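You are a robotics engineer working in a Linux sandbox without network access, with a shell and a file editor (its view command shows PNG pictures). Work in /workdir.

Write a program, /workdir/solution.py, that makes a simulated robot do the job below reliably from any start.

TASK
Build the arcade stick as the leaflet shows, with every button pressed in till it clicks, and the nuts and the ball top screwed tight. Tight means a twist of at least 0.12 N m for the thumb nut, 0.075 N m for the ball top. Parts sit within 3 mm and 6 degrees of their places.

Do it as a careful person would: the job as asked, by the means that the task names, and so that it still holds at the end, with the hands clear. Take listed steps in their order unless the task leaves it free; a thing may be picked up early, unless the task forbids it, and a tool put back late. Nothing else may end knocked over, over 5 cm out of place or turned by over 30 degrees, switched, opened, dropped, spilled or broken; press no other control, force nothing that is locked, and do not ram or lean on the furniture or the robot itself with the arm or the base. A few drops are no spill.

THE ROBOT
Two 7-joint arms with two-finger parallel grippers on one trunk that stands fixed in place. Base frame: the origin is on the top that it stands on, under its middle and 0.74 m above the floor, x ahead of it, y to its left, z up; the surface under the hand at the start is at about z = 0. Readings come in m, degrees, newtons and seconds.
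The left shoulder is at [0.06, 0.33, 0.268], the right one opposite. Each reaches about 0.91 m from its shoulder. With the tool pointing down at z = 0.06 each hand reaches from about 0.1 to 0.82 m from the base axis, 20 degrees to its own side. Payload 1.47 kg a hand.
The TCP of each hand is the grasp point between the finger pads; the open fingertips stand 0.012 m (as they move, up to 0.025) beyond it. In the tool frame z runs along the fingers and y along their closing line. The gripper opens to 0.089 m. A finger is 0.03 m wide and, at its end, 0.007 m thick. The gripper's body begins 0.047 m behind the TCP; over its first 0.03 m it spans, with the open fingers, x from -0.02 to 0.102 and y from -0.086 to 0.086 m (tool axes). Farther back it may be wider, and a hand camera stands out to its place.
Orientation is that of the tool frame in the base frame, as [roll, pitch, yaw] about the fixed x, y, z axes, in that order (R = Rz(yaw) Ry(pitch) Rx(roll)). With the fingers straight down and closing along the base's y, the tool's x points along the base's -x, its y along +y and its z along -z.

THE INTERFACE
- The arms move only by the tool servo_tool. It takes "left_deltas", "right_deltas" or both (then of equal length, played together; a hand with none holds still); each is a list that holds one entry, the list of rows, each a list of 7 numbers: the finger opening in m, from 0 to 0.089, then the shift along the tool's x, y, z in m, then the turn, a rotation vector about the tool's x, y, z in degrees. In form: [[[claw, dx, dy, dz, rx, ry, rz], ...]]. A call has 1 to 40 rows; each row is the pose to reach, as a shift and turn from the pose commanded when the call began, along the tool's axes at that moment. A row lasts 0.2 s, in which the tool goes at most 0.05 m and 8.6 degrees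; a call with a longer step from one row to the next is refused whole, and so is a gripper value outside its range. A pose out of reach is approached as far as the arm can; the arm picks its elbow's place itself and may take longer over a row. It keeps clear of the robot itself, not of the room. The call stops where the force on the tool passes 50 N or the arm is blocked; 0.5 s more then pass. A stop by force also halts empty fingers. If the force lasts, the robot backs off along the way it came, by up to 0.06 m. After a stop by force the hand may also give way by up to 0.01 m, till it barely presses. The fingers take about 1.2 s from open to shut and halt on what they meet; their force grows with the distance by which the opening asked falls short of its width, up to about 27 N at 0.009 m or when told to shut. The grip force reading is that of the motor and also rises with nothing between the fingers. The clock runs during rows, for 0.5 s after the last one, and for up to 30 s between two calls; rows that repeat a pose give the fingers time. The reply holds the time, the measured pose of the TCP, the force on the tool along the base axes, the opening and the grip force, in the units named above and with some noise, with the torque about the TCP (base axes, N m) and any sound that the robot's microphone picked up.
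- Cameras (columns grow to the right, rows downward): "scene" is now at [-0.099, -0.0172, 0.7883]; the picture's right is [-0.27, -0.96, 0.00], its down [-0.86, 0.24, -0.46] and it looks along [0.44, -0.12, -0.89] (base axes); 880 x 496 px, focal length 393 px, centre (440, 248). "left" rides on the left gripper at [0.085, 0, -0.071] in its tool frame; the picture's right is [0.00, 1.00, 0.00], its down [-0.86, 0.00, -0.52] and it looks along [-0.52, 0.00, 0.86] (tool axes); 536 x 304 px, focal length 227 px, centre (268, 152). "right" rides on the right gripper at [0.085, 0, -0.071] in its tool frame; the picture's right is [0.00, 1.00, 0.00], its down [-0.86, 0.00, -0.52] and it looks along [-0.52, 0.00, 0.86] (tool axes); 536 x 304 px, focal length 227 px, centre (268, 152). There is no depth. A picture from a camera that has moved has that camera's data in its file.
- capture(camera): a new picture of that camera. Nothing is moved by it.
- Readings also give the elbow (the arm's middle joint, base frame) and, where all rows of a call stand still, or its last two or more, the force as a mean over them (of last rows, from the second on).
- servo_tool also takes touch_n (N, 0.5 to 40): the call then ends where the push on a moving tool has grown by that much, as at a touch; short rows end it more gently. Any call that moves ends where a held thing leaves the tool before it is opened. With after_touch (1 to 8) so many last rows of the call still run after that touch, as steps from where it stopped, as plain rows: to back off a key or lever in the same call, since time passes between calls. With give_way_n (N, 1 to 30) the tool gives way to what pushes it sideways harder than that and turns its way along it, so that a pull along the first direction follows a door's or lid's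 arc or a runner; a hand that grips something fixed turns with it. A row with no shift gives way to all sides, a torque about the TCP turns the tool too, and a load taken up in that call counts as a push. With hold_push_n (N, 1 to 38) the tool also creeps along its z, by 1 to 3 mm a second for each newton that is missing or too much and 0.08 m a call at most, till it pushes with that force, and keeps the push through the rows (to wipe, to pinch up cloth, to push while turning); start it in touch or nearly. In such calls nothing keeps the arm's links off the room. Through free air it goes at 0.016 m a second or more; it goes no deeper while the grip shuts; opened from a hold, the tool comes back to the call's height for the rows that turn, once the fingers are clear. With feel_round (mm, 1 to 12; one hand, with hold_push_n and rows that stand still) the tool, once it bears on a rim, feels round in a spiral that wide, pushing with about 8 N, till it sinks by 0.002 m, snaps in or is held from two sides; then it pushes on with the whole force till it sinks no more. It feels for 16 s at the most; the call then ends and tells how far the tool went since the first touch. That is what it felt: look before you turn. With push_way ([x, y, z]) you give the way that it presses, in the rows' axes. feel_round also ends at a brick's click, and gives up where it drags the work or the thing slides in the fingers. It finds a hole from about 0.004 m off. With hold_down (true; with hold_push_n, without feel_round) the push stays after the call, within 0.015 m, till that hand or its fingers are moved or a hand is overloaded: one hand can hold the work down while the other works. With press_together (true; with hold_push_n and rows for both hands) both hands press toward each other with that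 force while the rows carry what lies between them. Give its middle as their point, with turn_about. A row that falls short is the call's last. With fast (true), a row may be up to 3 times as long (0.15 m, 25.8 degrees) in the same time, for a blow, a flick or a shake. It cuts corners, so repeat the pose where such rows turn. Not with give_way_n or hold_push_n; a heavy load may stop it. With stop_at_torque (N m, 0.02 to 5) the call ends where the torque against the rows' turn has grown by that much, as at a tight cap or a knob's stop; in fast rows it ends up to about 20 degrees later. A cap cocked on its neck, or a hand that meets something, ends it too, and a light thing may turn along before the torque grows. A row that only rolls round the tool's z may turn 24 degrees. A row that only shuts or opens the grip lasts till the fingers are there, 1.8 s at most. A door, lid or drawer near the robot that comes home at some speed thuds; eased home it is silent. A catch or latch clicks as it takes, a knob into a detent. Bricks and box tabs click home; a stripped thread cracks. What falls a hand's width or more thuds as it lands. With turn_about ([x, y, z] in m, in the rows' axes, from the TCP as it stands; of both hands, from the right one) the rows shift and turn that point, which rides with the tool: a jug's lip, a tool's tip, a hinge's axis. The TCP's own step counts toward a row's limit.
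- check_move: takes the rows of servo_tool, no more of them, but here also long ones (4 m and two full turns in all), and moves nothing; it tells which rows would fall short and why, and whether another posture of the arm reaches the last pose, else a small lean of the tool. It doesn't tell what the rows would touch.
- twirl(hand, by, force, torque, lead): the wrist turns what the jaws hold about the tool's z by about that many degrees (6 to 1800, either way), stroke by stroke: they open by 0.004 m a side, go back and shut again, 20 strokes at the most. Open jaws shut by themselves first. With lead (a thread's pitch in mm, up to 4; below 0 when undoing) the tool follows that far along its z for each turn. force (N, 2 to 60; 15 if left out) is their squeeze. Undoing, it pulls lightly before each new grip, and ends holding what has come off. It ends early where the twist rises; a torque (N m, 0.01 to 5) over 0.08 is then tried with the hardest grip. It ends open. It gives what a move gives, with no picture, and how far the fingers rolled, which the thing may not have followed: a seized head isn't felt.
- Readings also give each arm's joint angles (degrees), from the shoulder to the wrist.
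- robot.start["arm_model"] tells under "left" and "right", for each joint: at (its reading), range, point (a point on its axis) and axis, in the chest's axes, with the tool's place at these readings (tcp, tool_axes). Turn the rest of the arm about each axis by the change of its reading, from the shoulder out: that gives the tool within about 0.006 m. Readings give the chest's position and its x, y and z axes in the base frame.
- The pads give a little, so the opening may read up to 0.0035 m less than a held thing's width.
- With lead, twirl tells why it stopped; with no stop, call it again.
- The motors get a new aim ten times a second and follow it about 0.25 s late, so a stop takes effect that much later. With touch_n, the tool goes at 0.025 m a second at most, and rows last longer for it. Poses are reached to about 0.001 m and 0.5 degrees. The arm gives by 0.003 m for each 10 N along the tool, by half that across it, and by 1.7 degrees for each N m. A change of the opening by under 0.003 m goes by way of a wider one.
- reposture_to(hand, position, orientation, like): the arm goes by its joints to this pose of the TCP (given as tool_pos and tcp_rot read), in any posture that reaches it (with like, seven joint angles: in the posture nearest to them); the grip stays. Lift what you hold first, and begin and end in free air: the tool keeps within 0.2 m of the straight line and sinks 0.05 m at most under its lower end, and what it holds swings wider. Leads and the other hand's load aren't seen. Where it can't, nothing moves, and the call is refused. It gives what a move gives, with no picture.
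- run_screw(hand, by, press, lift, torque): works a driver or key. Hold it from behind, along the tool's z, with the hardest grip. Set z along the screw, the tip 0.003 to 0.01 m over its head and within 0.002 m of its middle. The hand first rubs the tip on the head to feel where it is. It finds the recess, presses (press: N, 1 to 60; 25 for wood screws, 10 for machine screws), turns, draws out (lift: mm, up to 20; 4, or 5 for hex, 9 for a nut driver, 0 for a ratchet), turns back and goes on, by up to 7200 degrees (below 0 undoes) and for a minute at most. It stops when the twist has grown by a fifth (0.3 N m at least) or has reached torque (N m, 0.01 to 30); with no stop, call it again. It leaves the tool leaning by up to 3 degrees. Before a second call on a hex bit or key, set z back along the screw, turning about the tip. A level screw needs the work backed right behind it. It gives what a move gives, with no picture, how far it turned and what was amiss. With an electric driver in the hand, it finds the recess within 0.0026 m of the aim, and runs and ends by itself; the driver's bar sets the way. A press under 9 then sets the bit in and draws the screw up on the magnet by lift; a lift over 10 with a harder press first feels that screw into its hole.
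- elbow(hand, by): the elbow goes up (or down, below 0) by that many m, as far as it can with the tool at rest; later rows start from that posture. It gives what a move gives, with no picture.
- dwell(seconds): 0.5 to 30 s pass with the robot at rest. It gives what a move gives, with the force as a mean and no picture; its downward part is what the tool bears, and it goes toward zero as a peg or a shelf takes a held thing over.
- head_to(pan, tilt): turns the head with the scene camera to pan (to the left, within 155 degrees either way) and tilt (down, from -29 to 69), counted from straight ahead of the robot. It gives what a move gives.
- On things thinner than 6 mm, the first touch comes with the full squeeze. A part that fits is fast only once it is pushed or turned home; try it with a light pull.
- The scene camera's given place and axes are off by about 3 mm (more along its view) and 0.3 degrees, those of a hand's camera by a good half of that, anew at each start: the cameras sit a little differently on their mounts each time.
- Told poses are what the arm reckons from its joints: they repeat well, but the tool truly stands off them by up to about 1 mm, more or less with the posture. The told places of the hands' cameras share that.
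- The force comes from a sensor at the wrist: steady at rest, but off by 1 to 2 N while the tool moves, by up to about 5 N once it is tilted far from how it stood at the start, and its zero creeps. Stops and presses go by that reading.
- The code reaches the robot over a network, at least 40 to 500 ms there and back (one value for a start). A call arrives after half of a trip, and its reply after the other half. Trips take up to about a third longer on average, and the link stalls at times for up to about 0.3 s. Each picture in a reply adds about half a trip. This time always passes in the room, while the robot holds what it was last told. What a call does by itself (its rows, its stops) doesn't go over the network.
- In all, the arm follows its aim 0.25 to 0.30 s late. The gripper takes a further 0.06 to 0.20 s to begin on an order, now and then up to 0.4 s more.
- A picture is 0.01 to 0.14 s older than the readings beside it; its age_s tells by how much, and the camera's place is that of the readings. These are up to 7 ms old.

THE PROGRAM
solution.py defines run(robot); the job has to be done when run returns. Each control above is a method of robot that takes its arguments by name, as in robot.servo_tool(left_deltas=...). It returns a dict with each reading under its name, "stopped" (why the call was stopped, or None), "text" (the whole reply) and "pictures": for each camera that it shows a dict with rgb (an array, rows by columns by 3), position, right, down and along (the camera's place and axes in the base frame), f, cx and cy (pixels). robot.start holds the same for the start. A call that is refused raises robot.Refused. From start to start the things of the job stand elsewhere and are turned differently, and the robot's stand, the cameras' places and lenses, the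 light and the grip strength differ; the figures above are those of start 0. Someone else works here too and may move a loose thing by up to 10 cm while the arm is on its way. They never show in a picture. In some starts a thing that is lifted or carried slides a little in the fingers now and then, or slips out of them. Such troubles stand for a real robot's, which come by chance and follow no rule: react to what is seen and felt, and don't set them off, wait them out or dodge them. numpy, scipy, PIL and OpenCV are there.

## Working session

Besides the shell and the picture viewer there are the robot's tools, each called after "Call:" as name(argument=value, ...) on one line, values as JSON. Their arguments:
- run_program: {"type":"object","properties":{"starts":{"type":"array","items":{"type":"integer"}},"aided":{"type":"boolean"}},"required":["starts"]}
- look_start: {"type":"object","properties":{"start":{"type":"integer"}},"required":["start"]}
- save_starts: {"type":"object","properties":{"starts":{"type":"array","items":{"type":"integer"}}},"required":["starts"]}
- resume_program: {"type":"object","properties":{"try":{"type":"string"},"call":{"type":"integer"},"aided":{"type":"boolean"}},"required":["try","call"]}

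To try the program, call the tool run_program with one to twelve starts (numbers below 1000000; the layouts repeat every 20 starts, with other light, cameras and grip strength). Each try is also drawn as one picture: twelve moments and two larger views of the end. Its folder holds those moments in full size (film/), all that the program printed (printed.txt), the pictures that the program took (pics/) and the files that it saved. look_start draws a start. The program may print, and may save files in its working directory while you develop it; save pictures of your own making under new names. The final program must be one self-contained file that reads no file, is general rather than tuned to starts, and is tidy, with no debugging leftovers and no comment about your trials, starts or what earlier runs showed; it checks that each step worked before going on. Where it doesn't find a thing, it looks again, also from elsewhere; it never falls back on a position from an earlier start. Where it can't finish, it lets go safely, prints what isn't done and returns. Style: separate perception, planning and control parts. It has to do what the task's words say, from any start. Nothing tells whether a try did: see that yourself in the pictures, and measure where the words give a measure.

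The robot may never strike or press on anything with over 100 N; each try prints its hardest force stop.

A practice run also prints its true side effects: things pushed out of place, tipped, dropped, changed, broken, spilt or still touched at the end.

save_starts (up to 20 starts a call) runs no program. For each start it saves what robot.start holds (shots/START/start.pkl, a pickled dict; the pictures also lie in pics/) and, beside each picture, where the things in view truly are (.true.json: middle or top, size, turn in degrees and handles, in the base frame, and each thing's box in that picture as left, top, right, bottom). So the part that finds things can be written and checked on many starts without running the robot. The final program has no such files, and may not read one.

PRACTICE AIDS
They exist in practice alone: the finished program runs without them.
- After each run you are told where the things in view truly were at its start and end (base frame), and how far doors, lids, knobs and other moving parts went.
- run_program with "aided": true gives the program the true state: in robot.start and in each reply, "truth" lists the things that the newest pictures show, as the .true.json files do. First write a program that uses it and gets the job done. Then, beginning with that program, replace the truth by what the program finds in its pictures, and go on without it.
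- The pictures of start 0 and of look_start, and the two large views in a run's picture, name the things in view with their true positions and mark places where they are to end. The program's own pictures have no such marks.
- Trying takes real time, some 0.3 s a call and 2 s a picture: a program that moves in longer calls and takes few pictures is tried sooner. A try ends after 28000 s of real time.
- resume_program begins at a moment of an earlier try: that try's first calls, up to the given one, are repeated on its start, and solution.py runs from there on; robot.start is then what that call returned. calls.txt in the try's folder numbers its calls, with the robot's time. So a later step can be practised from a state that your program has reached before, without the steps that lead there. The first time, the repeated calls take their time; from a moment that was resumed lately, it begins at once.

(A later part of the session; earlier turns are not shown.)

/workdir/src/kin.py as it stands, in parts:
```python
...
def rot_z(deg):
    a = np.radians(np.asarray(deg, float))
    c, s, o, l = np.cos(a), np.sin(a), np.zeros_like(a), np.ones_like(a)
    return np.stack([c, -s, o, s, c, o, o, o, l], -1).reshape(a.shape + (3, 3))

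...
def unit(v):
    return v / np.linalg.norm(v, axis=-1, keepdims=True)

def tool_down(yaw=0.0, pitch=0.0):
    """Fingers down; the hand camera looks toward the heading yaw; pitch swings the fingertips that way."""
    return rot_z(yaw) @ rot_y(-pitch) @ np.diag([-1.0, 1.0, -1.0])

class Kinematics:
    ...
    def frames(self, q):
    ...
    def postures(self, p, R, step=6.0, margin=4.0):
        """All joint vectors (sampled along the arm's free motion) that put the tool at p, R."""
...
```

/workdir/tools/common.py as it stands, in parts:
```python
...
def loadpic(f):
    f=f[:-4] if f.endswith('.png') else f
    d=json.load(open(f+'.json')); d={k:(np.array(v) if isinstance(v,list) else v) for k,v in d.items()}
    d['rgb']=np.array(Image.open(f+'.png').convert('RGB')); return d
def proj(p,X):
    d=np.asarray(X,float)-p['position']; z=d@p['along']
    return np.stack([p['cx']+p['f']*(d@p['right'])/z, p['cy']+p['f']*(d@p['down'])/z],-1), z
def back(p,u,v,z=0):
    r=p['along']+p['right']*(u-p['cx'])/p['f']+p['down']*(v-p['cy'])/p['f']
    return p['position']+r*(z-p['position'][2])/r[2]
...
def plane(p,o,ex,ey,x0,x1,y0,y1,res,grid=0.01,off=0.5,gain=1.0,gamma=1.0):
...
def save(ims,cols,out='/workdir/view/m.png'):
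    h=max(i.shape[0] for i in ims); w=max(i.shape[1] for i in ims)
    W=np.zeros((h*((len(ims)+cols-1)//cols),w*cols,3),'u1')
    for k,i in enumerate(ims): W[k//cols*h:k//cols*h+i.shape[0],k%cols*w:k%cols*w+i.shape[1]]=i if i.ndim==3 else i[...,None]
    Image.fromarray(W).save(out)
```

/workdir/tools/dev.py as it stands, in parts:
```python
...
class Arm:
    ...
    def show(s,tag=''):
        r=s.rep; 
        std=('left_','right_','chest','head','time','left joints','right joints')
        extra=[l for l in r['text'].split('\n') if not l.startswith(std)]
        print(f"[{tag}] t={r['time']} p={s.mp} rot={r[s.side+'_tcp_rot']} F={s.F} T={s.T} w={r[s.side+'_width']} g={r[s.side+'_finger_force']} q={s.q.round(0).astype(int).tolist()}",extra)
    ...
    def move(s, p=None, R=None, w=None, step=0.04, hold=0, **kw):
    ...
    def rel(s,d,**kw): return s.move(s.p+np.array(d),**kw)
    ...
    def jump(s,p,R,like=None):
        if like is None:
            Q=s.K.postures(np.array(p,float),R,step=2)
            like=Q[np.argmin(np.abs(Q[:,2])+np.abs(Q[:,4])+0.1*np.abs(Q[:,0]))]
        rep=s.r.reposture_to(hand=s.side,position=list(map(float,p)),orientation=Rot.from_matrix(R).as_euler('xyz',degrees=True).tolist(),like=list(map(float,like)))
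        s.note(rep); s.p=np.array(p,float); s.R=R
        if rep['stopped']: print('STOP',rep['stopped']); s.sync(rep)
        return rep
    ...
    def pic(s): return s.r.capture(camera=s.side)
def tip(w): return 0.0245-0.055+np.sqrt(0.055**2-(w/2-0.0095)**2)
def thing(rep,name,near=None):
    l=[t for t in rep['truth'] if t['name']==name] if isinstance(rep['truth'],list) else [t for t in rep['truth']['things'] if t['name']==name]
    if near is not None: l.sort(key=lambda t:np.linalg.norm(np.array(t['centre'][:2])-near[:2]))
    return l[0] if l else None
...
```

View /workdir/view/m.png

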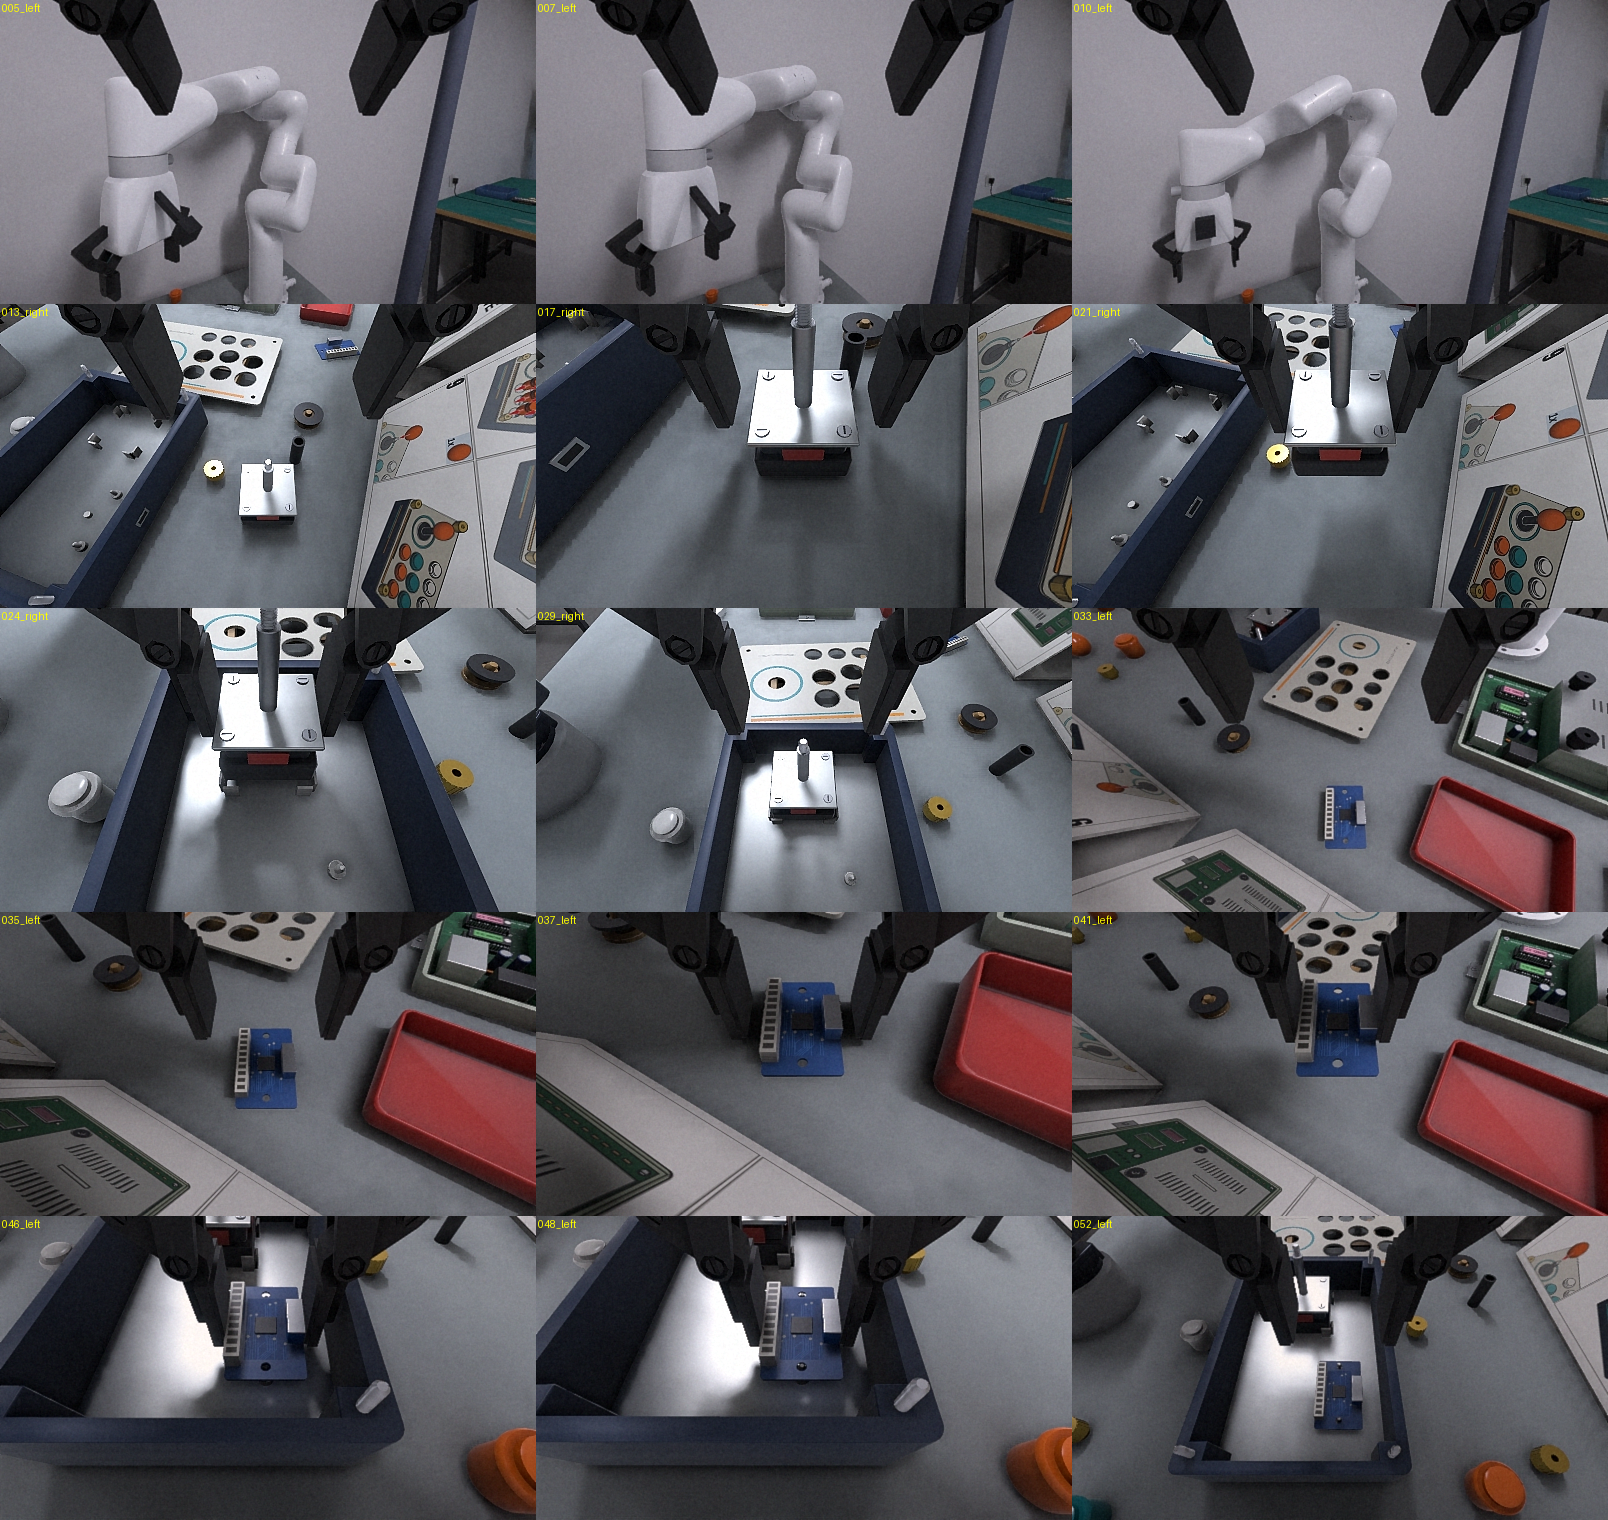

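```bash
cd /workdir
cat > solution.py <<'EOF'
import sys; sys.path.insert(0,'/workdir/tools')
from dev import *
def grip_pose(c,yaw,ztop,dip,tilt):
    a=np.array([-8,50.]);b=np.array([2,-36.]); d=unit(a-b); m=((a-d*12.3)+(b+d*15.3))/2
    head=yaw+np.degrees(np.arctan2(d[1],d[0]))-90
    R=tool_down(head,-tilt)
    pt=np.array([c[0],c[1],ztop-dip])+rot_z(yaw)@np.array([m[0],m[1],0])/1000
    return pt-R@np.array([-0.015,0,tip(0.061)]),R
def run(robot):
    L=Arm(robot,'left'); A=Arm(robot,'right')
    p,R=grip_pose([0.2834,0.131],3.0,0.015,0.005,42)
    Q=A.K.postures(p,R,step=4); print(Q[Q[:,1]>0].round(0)[::3])
    A.jump(p+[0,0,0.1],R); A.move(p+[0,0,0.02],w=0.068); r=A.pic(); A.show('over'); print(thing(r,'control panel'))
    A.move(p,step=0.005,touch_n=4); A.show('in'); A.pic()
    A.move(w=0.04); A.show('grip')
    A.rel([0,0,0.03],step=0.01,hold=3); A.show('lift'); print(thing(A.pic(),'control panel'))
    A.rel([0,0,0.08],hold=10); A.show('lift'); print(thing(A.pic(),'control panel'))
    p2,R2=grip_pose([0.2647,-0.0811],-90,0.051,0.005,42)
    A.move(p2+[0,0,0.075],R2,hold=2); A.show('over'); print(thing(A.pic(),'control panel'))
    robot.capture(camera='scene')
EOF
```

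```text
(no output)
```

Call:
resume_program(try="runs/006_start0", call=44, aided=true)

```text
start 0: the program ran to its end; ended at 78 s after 13 calls; force stops 0; side effects: stick panel is still touched; picture: runs/007_start0/film.png
truly, at the start (base frame, m): encoder board middle [0.477, 0.232, 0.006], turned 29.0 degrees; lever unit middle [0.443, -0.051, 0.042], turned 17.0 degrees; control panel middle [0.283, 0.132, 0.014], turned 3.0 degrees; shaft sleeve middle [0.459, 0.006, 0.019], turned 106.0 degrees; dust washer middle [0.46, 0.071, 0.011], turned 83.0 degrees; thumb nut middle [0.379, -0.039, 0.008], turned -54.0 degrees; thumb nut middle [0.072, -0.153, 0.008], turned 117.0 degrees; thumb nut middle [0.458, -0.175, 0.008], turned -7.0 degrees; thumb nut middle [0.447, -0.38, 0.008], turned 82.0 degrees; orange button middle [0.283, -0.449, 0.014], turned -98.0 degrees; orange button middle [0.405, -0.195, 0.014], turned -50.0 degrees; orange button middle [0.339, -0.371, 0.014], turned 128.0 degrees; teal button middle [0.317, -0.244, 0.014], turned -13.0 degrees; teal button middle [0.117, -0.216, 0.014], turned -159.0 degrees; teal button middle [0.218, -0.304, 0.014], turned 118.0 degrees; white button middle [0.149, -0.055, 0.014], turned 134.0 degrees
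truly, at the end (base frame, m): encoder board middle [0.295, -0.12, 0.019], turned -91.0 degrees; lever unit middle [0.259, -0.023, 0.05], turned 0.0 degrees; control panel middle [0.264, -0.063, 0.122], turned -82.0 degrees; shaft sleeve middle [0.459, 0.006, 0.019], turned 106.0 degrees; dust washer middle [0.46, 0.071, 0.011], turned 83.0 degrees; thumb nut middle [0.379, -0.039, 0.008], turned -54.0 degrees; thumb nut middle [0.072, -0.153, 0.008], turned 117.0 degrees; thumb nut middle [0.458, -0.175, 0.008], turned -7.0 degrees; thumb nut middle [0.447, -0.38, 0.008], turned 82.0 degrees; orange button middle [0.283, -0.449, 0.014], turned -98.0 degrees; orange button middle [0.405, -0.195, 0.014], turned -50.0 degrees; orange button middle [0.339, -0.371, 0.014], turned 128.0 degrees; teal button middle [0.317, -0.244, 0.014], turned -13.0 degrees; teal button middle [0.117, -0.216, 0.014], turned -159.0 degrees; teal button middle [0.218, -0.304, 0.014], turned 118.0 degrees; white button middle [0.149, -0.055, 0.014], turned 134.0 degrees
[[   9.  109.  107.   77.  -70.  110.  -96.]
 [   8.   82.   76.   80.  -39.   90. -108.]
 [  15.   66.   57.   82.  -18.   81. -120.]
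 [  27.   55.   37.   83.    1.   79. -132.]
 [  45.   49.   11.   82.   20.   82. -144.]
 [  68.   51.  -22.   80.   41.   91. -156.]
 [  91.   72.  -67.   77.   74.  114. -168.]
 [  94.   96.  -97.   77.  106.  137. -168.]]
[over] t=64.5 p=[0.282  0.1398 0.0551] rot=[179.6, -42.1, -170.2] F=[-0.2  0.3 -0.4] T=[-0.04  0.02  0.03] w=0.0685 g=0.0 q=[53, 46, 0, 82, 28, 86, -148] ['stops so far: 2']
{'name': 'control panel', 'centre': [0.283, 0.132, 0.014], 'size': [0.22, 0.15, 0.003], 'yaw': 3.0, 'tilt': 0, 'foot_top_z': [0.012, 0.015]}
[in] t=66.4 p=[0.2823 0.1397 0.0355] rot=[179.7, -42.1, -170.3] F=[0.  0.3 0. ] T=[-0.03 -0.01  0.03] w=0.0685 g=0.1 q=[53, 48, 0, 82, 28, 84, -149] ['stops so far: 2']
[grip] t=67.9 p=[0.2823 0.1399 0.0358] rot=[179.6, -42.0, -170.2] F=[0.1 1.1 0.5] T=[0.   0.01 0.02] w=0.0595 g=26.7 q=[53, 48, 0, 82, 28, 84, -149] ['stops so far: 2']
[lift] t=69.8 p=[0.2826 0.1394 0.0651] rot=[179.6, -42.0, -170.3] F=[ 0.6  0.1 -2.2] T=[0.   0.06 0.  ] w=0.0595 g=27.2 q=[54, 46, -2, 82, 28, 87, -148] ['stops so far: 2']
{'name': 'control panel', 'centre': [0.284, 0.131, 0.043], 'size': [0.22, 0.15, 0.003], 'yaw': 3.0, 'tilt': 0, 'foot_top_z': [0.041, 0.044]}
[lift] t=73.0 p=[0.2824 0.1392 0.1454] rot=[179.6, -42.0, -170.3] F=[ 0.2  0.3 -1.8] T=[-0.01 -0.02  0.02] w=0.0595 g=26.8 q=[52, 39, 0, 79, 27, 95, -144] ['stops so far: 2']
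{'name': 'control panel', 'centre': [0.283, 0.131, 0.123], 'size': [0.22, 0.15, 0.003], 'yaw': 3.0, 'tilt': 0, 'foot_top_z': [0.122, 0.125]}
STOP stopped in row 13 (right hand): the arm was blocked (forearm on something outside); the commanded pose is now the measured one
[over] t=77.2 p=[ 0.2722 -0.0622  0.1443] rot=[-179.4, -41.8, 104.1] F=[-1.2  1.9 -2.1] T=[-0.23 -0.16 -0.05] w=0.0595 g=26.8 q=[36, -23, -3, 162, 61, 45, -118] ['the right forearm leant on something, up to 47 N', 'stops so far: 3', 'stopped in row 13 (right hand): the arm was blocked (forearm on something outside); the commanded pose is now the measured one']
{'name': 'control panel', 'centre': [0.264, -0.063, 0.122], 'size': [0.22, 0.15, 0.003], 'yaw': -82.0, 'tilt': 1, 'foot_top_z': [0.119, 0.125]}
```

```bash
cd /workdir
cat > /tmp/c.py <<'EOF'
import sys; sys.path.insert(0,'/workdir/src'); sys.path.insert(0,'/workdir/tools')
from common import *
from kin import *
M=pickle.load(open('shots/0/start.pkl','rb'))['arm_model']
KS={s:Kinematics(M[s],np.array([0,0,.268])) for s in M}
CAPS=[(0,(0,0,-268),(0,0,-20),48),(0,(0,0,0),(0,70,0),50),(1,(0,72,0),(0,72,110),48),(1,(0,72,115),(0,0,125),48),(1,(0,0,125),(0,0,190),47),(2,(0,0,190),(52,0,293),50),
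(3,(0,0,0),(0,-72,0),50),(3,(0,-85,0),(-77,-85,85),33),(3,(-77,-80,95),(-77,0,100),42),(3,(-77,0,100),(-77,0,220),42),(4,(0,0,-120),(0,-55,-85),38),(4,(0,-62,-85),(0,-62,0),32),(5,(0,-20,0),(-76,0,-14),38),(5,(-76,0,-14),(-76,0,90),39)]
def draw(p,qs,k=1.0,crop=None):
    im=cv2.resize(p['rgb'],None,fx=k,fy=k,interpolation=cv2.INTER_CUBIC)
    for s,q in qs.items():
        R,o=KS[s].frames(q); o=[o[0],o[0],o[0],o[3],o[4],o[4],o[6]]
        for i,(f,a,b,r) in enumerate(CAPS):
            for t in (0,.5,1):
                c=o[f]+R[f]@(np.array(a)*(1-t)+np.array(b)*t)/1000
                d=c-p['position']; D=np.linalg.norm(d); d/=D; e1=unit(np.cross(d,[0,0,1])); e2=np.cross(d,e1); an=np.linspace(0,6.29,30)[:,None]
                uv,z=proj(p,c+(r/1000)/np.sqrt(1-(r/1000/D)**2)*(np.cos(an)*e1+np.sin(an)*e2))
                if z.min()>0.02: cv2.polylines(im,[(uv*k).astype('i4')],True,[(255,0,0),(0,160,0),(0,0,255),(255,160,0),(255,0,255),(0,200,200)][f],1,cv2.LINE_AA)
    return im[::-1,::-1][:,crop[0]:crop[1]] if crop else im
ims=[]
ims.append(draw(loadpic('runs/006_start0/pics/005_left'),{'right':[29,-29,-2,138,-2,71,-94]},2,(140,740)))
ims.append(draw(loadpic('runs/006_start0/pics/010_left'),{'right':[0,-30,0,150,0,60,90]},2,(140,740)))
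for s in (14,2):
    d=pickle.load(open(f'shots/{s}/start.pkl','rb')); ims.append(draw(d['pictures']['scene'],{a:d[a+'_joint angles'] for a in ['right']},1)[:,150:750])
save(ims,2)
K=KS['right']
for q in ([29,-29,-2,138,-2,71,-94],[36,-23,-3,162,61,45,-118],[36.1,-15.9,-30.1,163.6,-69.5,11.8,-107.8],[60.5,-26.3,3.6,159.5,-16.7,44.6,-72.4],[40.8,-27,3.4,156.6,2,50,132],[18.8,-28.6,-4.9,133,-2.4,75.6,-164.9]):
    R,o=K.frames(q); o=[o[0],o[0],o[0],o[3],o[4],o[4],o[6]]
    print(q,sorted((round(min((o[f]+R[f]@np.array(e)/1000)[1]-r/1000 for e in (a,b)),3),i) for i,(f,a,b,r) in enumerate(CAPS))[:2])
p=loadpic('shots/0/pics/000_scene'); print(back(p,673,369),back(p,545,137))
EOF
python3 /tmp/c.py
```

```text
[29, -29, -2, 138, -2, 71, -94] [(np.float64(-0.492), 6), (np.float64(-0.487), 7)]
[36, -23, -3, 162, 61, 45, -118] [(np.float64(-0.481), 6), (np.float64(-0.475), 7)]
[36.1, -15.9, -30.1, 163.6, -69.5, 11.8, -107.8] [(np.float64(-0.494), 6), (np.float64(-0.489), 7)]
[60.5, -26.3, 3.6, 159.5, -16.7, 44.6, -72.4] [(np.float64(-0.482), 6), (np.float64(-0.471), 7)]
[40.8, -27, 3.4, 156.6, 2, 50, 132] [(np.float64(-0.486), 6), (np.float64(-0.478), 7)]
[18.8, -28.6, -4.9, 133, -2.4, 75.6, -164.9] [(np.float64(-0.484), 6), (np.float64(-0.48), 7)]
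[-0.08821277 -0.4920001   0.        ] [ 0.53169372 -0.48344697  0.        ]
```

View /workdir/view/m.png

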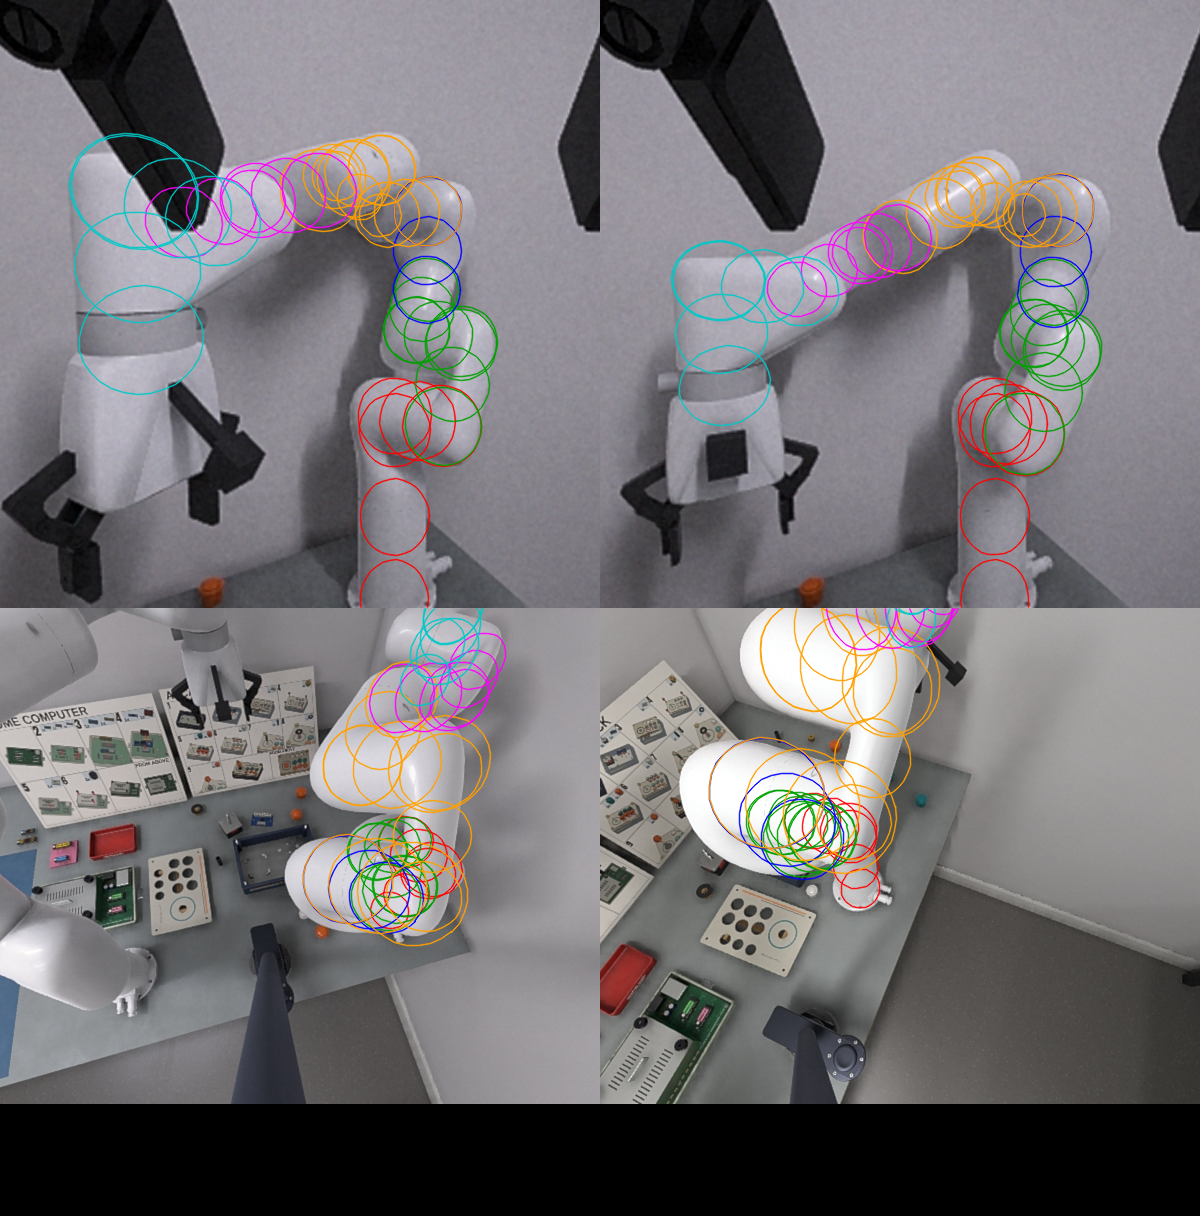

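```bash
cd /workdir; cat > /tmp/o.py <<'EOF'
import sys; sys.path.insert(0,'/workdir/tools')
from common import *
ims=[]
for f in ('006_start0/pics/005_left','005_start0/pics/063_left','006_start0/pics/029_right','005_start0/pics/026_right'):
    p=loadpic('runs/'+f)
    ims.append(plane(p,[0,0,0],[1,0,0],[0,0,-1],-0.3,0.2,-0.8,0.05,0.0015,grid=0.05,gamma=0.7))
save(ims,4)
EOF
python3 /tmp/o.py
```

```text
(no output)
```

View /workdir/view/m.png

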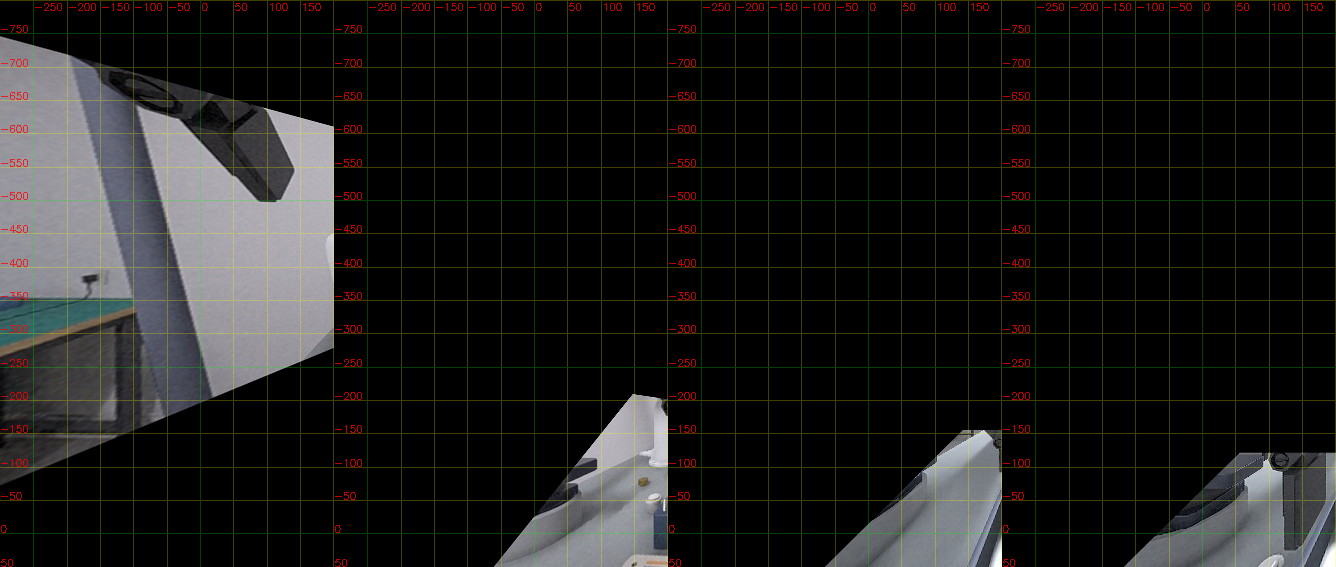

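```bash
cd /workdir
cp /tmp/c.py tools/overlay_arm.py
cat > solution.py <<'EOF'
import time
def run(robot):
    t=time.time(); print(time.strftime('%X'))
    r=robot.head_to(pan=-70,tilt=66); print(r['time'],r['pictures'].keys())
    robot.capture(camera='scene')
    robot.dwell(seconds=20)
    print(time.strftime('%X'))
EOF
```

```text
(no output)
```

Call:
run_program(starts=[3,5,7,14], aided=true)

```text
start 3: the program ran to its end; ended at 22 s after 3 calls; force stops 0; side effects: none; picture: runs/008_start3/film.png
truly, at the start (base frame, m): encoder board middle [0.476, -0.484, 0.006], turned 146.0 degrees; lever unit middle [0.393, -0.189, 0.042], turned 95.0 degrees; control panel middle [0.196, -0.105, 0.014], turned -26.0 degrees; shaft sleeve middle [0.232, -0.704, 0.019], turned -100.0 degrees; dust washer middle [0.475, -0.206, 0.011], turned 125.0 degrees; thumb nut middle [0.326, -0.601, 0.008], turned -17.0 degrees; thumb nut middle [0.406, -0.413, 0.008], turned -163.0 degrees; thumb nut middle [0.384, -0.465, 0.008], turned 54.0 degrees; thumb nut middle [0.016, -0.507, 0.008], turned -133.0 degrees; orange button middle [0.285, -0.546, 0.014], turned -106.0 degrees; orange button middle [0.099, -0.468, 0.014], turned 179.0 degrees; orange button middle [0.379, -0.705, 0.014], turned -37.0 degrees; teal button middle [0.495, -0.598, 0.014], turned -172.0 degrees; teal button middle [0.268, -0.609, 0.014], turned -132.0 degrees; teal button middle [0.212, -0.749, 0.014], turned 90.0 degrees; white button middle [0.042, -0.711, 0.014], turned -85.0 degrees
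truly, at the end (base frame, m): encoder board middle [0.476, -0.484, 0.006], turned 146.0 degrees; lever unit middle [0.393, -0.189, 0.042], turned 95.0 degrees; control panel middle [0.196, -0.105, 0.014], turned -26.0 degrees; shaft sleeve middle [0.232, -0.704, 0.019], turned -100.0 degrees; dust washer middle [0.475, -0.206, 0.011], turned 125.0 degrees; thumb nut middle [0.326, -0.601, 0.008], turned -17.0 degrees; thumb nut middle [0.406, -0.413, 0.008], turned -163.0 degrees; thumb nut middle [0.384, -0.465, 0.008], turned 54.0 degrees; thumb nut middle [0.016, -0.507, 0.008], turned -133.0 degrees; orange button middle [0.285, -0.546, 0.014], turned -106.0 degrees; orange button middle [0.099, -0.468, 0.014], turned 179.0 degrees; orange button middle [0.379, -0.705, 0.014], turned -37.0 degrees; teal button middle [0.495, -0.598, 0.014], turned -172.0 degrees; teal button middle [0.268, -0.609, 0.014], turned -132.0 degrees; teal button middle [0.212, -0.749, 0.014], turned 90.0 degrees; white button middle [0.042, -0.711, 0.014], turned -85.0 degrees
18:25:30
1.4 dict_keys([])
18:25:48

start 5: the program ran to its end; ended at 22 s after 3 calls; force stops 0; side effects: none; picture: runs/008_start5/film.png
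truly, at the start (base frame, m): encoder board middle [0.376, -0.043, 0.006], turned 65.0 degrees; lever unit middle [0.412, -0.153, 0.042], turned -31.0 degrees; control panel middle [0.203, -0.06, 0.014], turned -6.0 degrees; shaft sleeve middle [0.43, -0.375, 0.019], turned -179.0 degrees; dust washer middle [0.495, -0.051, 0.011], turned 103.0 degrees; thumb nut middle [0.491, -0.354, 0.008], turned -51.0 degrees; thumb nut middle [0.357, -0.43, 0.008], turned -87.0 degrees; thumb nut middle [0.391, -0.232, 0.008], turned -12.0 degrees; thumb nut middle [0.382, -0.595, 0.008], turned 157.0 degrees; orange button middle [0.288, -0.656, 0.014], turned 5.0 degrees; orange button middle [0.12, -0.577, 0.014], turned 162.0 degrees; orange button middle [0.471, -0.47, 0.014], turned -77.0 degrees; teal button middle [0.301, -0.512, 0.014], turned -64.0 degrees; teal button middle [0.162, -0.473, 0.014], turned -17.0 degrees; teal button middle [0.454, -0.288, 0.014], turned -144.0 degrees; white button middle [0.382, -0.481, 0.014], turned 28.0 degrees
truly, at the end (base frame, m): encoder board middle [0.376, -0.043, 0.006], turned 65.0 degrees; lever unit middle [0.412, -0.153, 0.042], turned -31.0 degrees; control panel middle [0.203, -0.06, 0.014], turned -6.0 degrees; shaft sleeve middle [0.43, -0.375, 0.019], turned -179.0 degrees; dust washer middle [0.495, -0.051, 0.011], turned 103.0 degrees; thumb nut middle [0.491, -0.354, 0.008], turned -51.0 degrees; thumb nut middle [0.357, -0.43, 0.008], turned -87.0 degrees; thumb nut middle [0.391, -0.232, 0.008], turned -12.0 degrees; thumb nut middle [0.382, -0.595, 0.008], turned 157.0 degrees; orange button middle [0.288, -0.656, 0.014], turned 5.0 degrees; orange button middle [0.12, -0.577, 0.014], turned 162.0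 degrees; orange button middle [0.471, -0.47, 0.014], turned -77.0 degrees; teal button middle [0.301, -0.512, 0.014], turned -64.0 degrees; teal button middle [0.162, -0.473, 0.014], turned -17.0 degrees; teal button middle [0.454, -0.288, 0.014], turned -144.0 degrees; white button middle [0.382, -0.481, 0.014], turned 28.0 degrees
18:25:27
1.6 dict_keys([])
18:25:46

start 7: the program ran to its end; ended at 22 s after 3 calls; force stops 0; side effects: none; picture: runs/008_start7/film.png
truly, at the start (base frame, m): encoder board middle [0.389, 0.134, 0.006], turned -122.0 degrees; lever unit middle [0.405, -0.122, 0.042], turned -62.0 degrees; control panel middle [0.196, 0.048, 0.014], turned 5.0 degrees; shaft sleeve middle [0.499, -0.231, 0.019], turned -145.0 degrees; dust washer middle [0.499, -0.086, 0.011], turned 93.0 degrees; thumb nut middle [0.409, -0.514, 0.008], turned -176.0 degrees; thumb nut middle [0.319, -0.401, 0.008], turned -86.0 degrees; thumb nut middle [0.281, -0.326, 0.008], turned -113.0 degrees; orange button middle [0.418, -0.362, 0.014], turned -88.0 degrees; orange button middle [0.09, -0.221, 0.014], turned 83.0 degrees; teal button middle [0.303, -0.457, 0.014], turned 78.0 degrees; teal button middle [0.448, -0.279, 0.014], turned 21.0 degrees; white button middle [0.037, -0.177, 0.014], turned 36.0 degrees; white button middle [0.417, -0.46, 0.014], turned 97.0 degrees; white button middle [0.15, -0.189, 0.014], turned -28.0 degrees; ball top middle [0.404, -0.222, 0.016], turned -169.0 degrees
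truly, at the end (base frame, m): encoder board middle [0.389, 0.134, 0.006], turned -122.0 degrees; lever unit middle [0.405, -0.122, 0.042], turned -62.0 degrees; control panel middle [0.196, 0.048, 0.014], turned 5.0 degrees; shaft sleeve middle [0.499, -0.231, 0.019], turned -145.0 degrees; dust washer middle [0.499, -0.086, 0.011], turned 93.0 degrees; thumb nut middle [0.409, -0.514, 0.008], turned -176.0 degrees; thumb nut middle [0.319, -0.401, 0.008], turned -86.0 degrees; thumb nut middle [0.281, -0.326, 0.008], turned -113.0 degrees; orange button middle [0.418, -0.362, 0.014], turned -88.0 degrees; orange button middle [0.09, -0.221, 0.014], turned 83.0 degrees; teal button middle [0.303, -0.457, 0.014], turned 78.0 degrees; teal button middle [0.448, -0.279, 0.014], turned 21.0 degrees; white button middle [0.037, -0.177, 0.014], turned 36.0 degrees; white button middle [0.417, -0.46, 0.014], turned 97.0 degrees; white button middle [0.15, -0.189, 0.014], turned -28.0 degrees; ball top middle [0.404, -0.222, 0.016], turned -169.0 degrees
18:25:27
1.6 dict_keys([])
18:25:47

start 14: the program ran to its end; ended at 22 s after 3 calls; force stops 0; side effects: none; picture: runs/008_start14/film.png
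truly, at the start (base frame, m): encoder board middle [0.413, -0.067, 0.006], turned 71.0 degrees; lever unit middle [0.405, 0.028, 0.042], turned -70.0 degrees; control panel middle [0.247, 0.196, 0.014], turned 0.0 degrees; shaft sleeve middle [0.299, 0.078, 0.019], turned 169.0 degrees; dust washer middle [0.496, 0.118, 0.011], turned 99.0 degrees; thumb nut middle [0.285, -0.278, 0.008], turned 75.0 degrees; thumb nut middle [0.271, -0.39, 0.008], turned -69.0 degrees; thumb nut middle [0.257, -0.222, 0.008], turned 45.0 degrees; orange button middle [0.042, -0.142, 0.014], turned 134.0 degrees; orange button middle [0.511, -0.375, 0.014], turned 10.0 degrees; orange button middle [0.474, -0.207, 0.014], turned -105.0 degrees; teal button middle [0.373, -0.415, 0.014], turned 14.0 degrees; teal button middle [0.269, -0.324, 0.014], turned 8.0 degrees; white button middle [0.425, -0.314, 0.014], turned 88.0 degrees; white button middle [0.478, -0.319, 0.014], turned -103.0 degrees; white button middle [0.097, -0.111, 0.014], turned -168.0 degrees
truly, at the end (base frame, m): encoder board middle [0.413, -0.067, 0.006], turned 71.0 degrees; lever unit middle [0.405, 0.028, 0.042], turned -70.0 degrees; control panel middle [0.247, 0.196, 0.014], turned 0.0 degrees; shaft sleeve middle [0.299, 0.078, 0.019], turned 169.0 degrees; dust washer middle [0.496, 0.118, 0.011], turned 99.0 degrees; thumb nut middle [0.285, -0.278, 0.008], turned 75.0 degrees; thumb nut middle [0.271, -0.39, 0.008], turned -69.0 degrees; thumb nut middle [0.257, -0.222, 0.008], turned 45.0 degrees; orange button middle [0.042, -0.142, 0.014], turned 134.0 degrees; orange button middle [0.511, -0.375, 0.014], turned 10.0 degrees; orange button middle [0.474, -0.207, 0.014], turned -105.0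 degrees; teal button middle [0.373, -0.415, 0.014], turned 14.0 degrees; teal button middle [0.269, -0.324, 0.014], turned 8.0 degrees; white button middle [0.425, -0.314, 0.014], turned 88.0 degrees; white button middle [0.478, -0.319, 0.014], turned -103.0 degrees; white button middle [0.097, -0.111, 0.014], turned -168.0 degrees
18:25:31
1.7 dict_keys([])
18:25:49
```

```bash
cd /workdir; tail -n 3 runs/0{08,09,10,11}*/printed.txt
```

```text
==> runs/008_start14/printed.txt <==
18:25:31
1.7 dict_keys([])
18:25:49

==> runs/008_start3/printed.txt <==
18:25:30
1.4 dict_keys([])
18:25:48

==> runs/008_start5/printed.txt <==
18:25:27
1.6 dict_keys([])
18:25:46

==> runs/008_start7/printed.txt <==
18:25:27
1.6 dict_keys([])
18:25:47tail: cannot open 'runs/009*/printed.txt' for reading: No such file or directory
tail: cannot open 'runs/010*/printed.txt' for reading: No such file or directory
tail: cannot open 'runs/011*/printed.txt' for reading: No such file or directory
```

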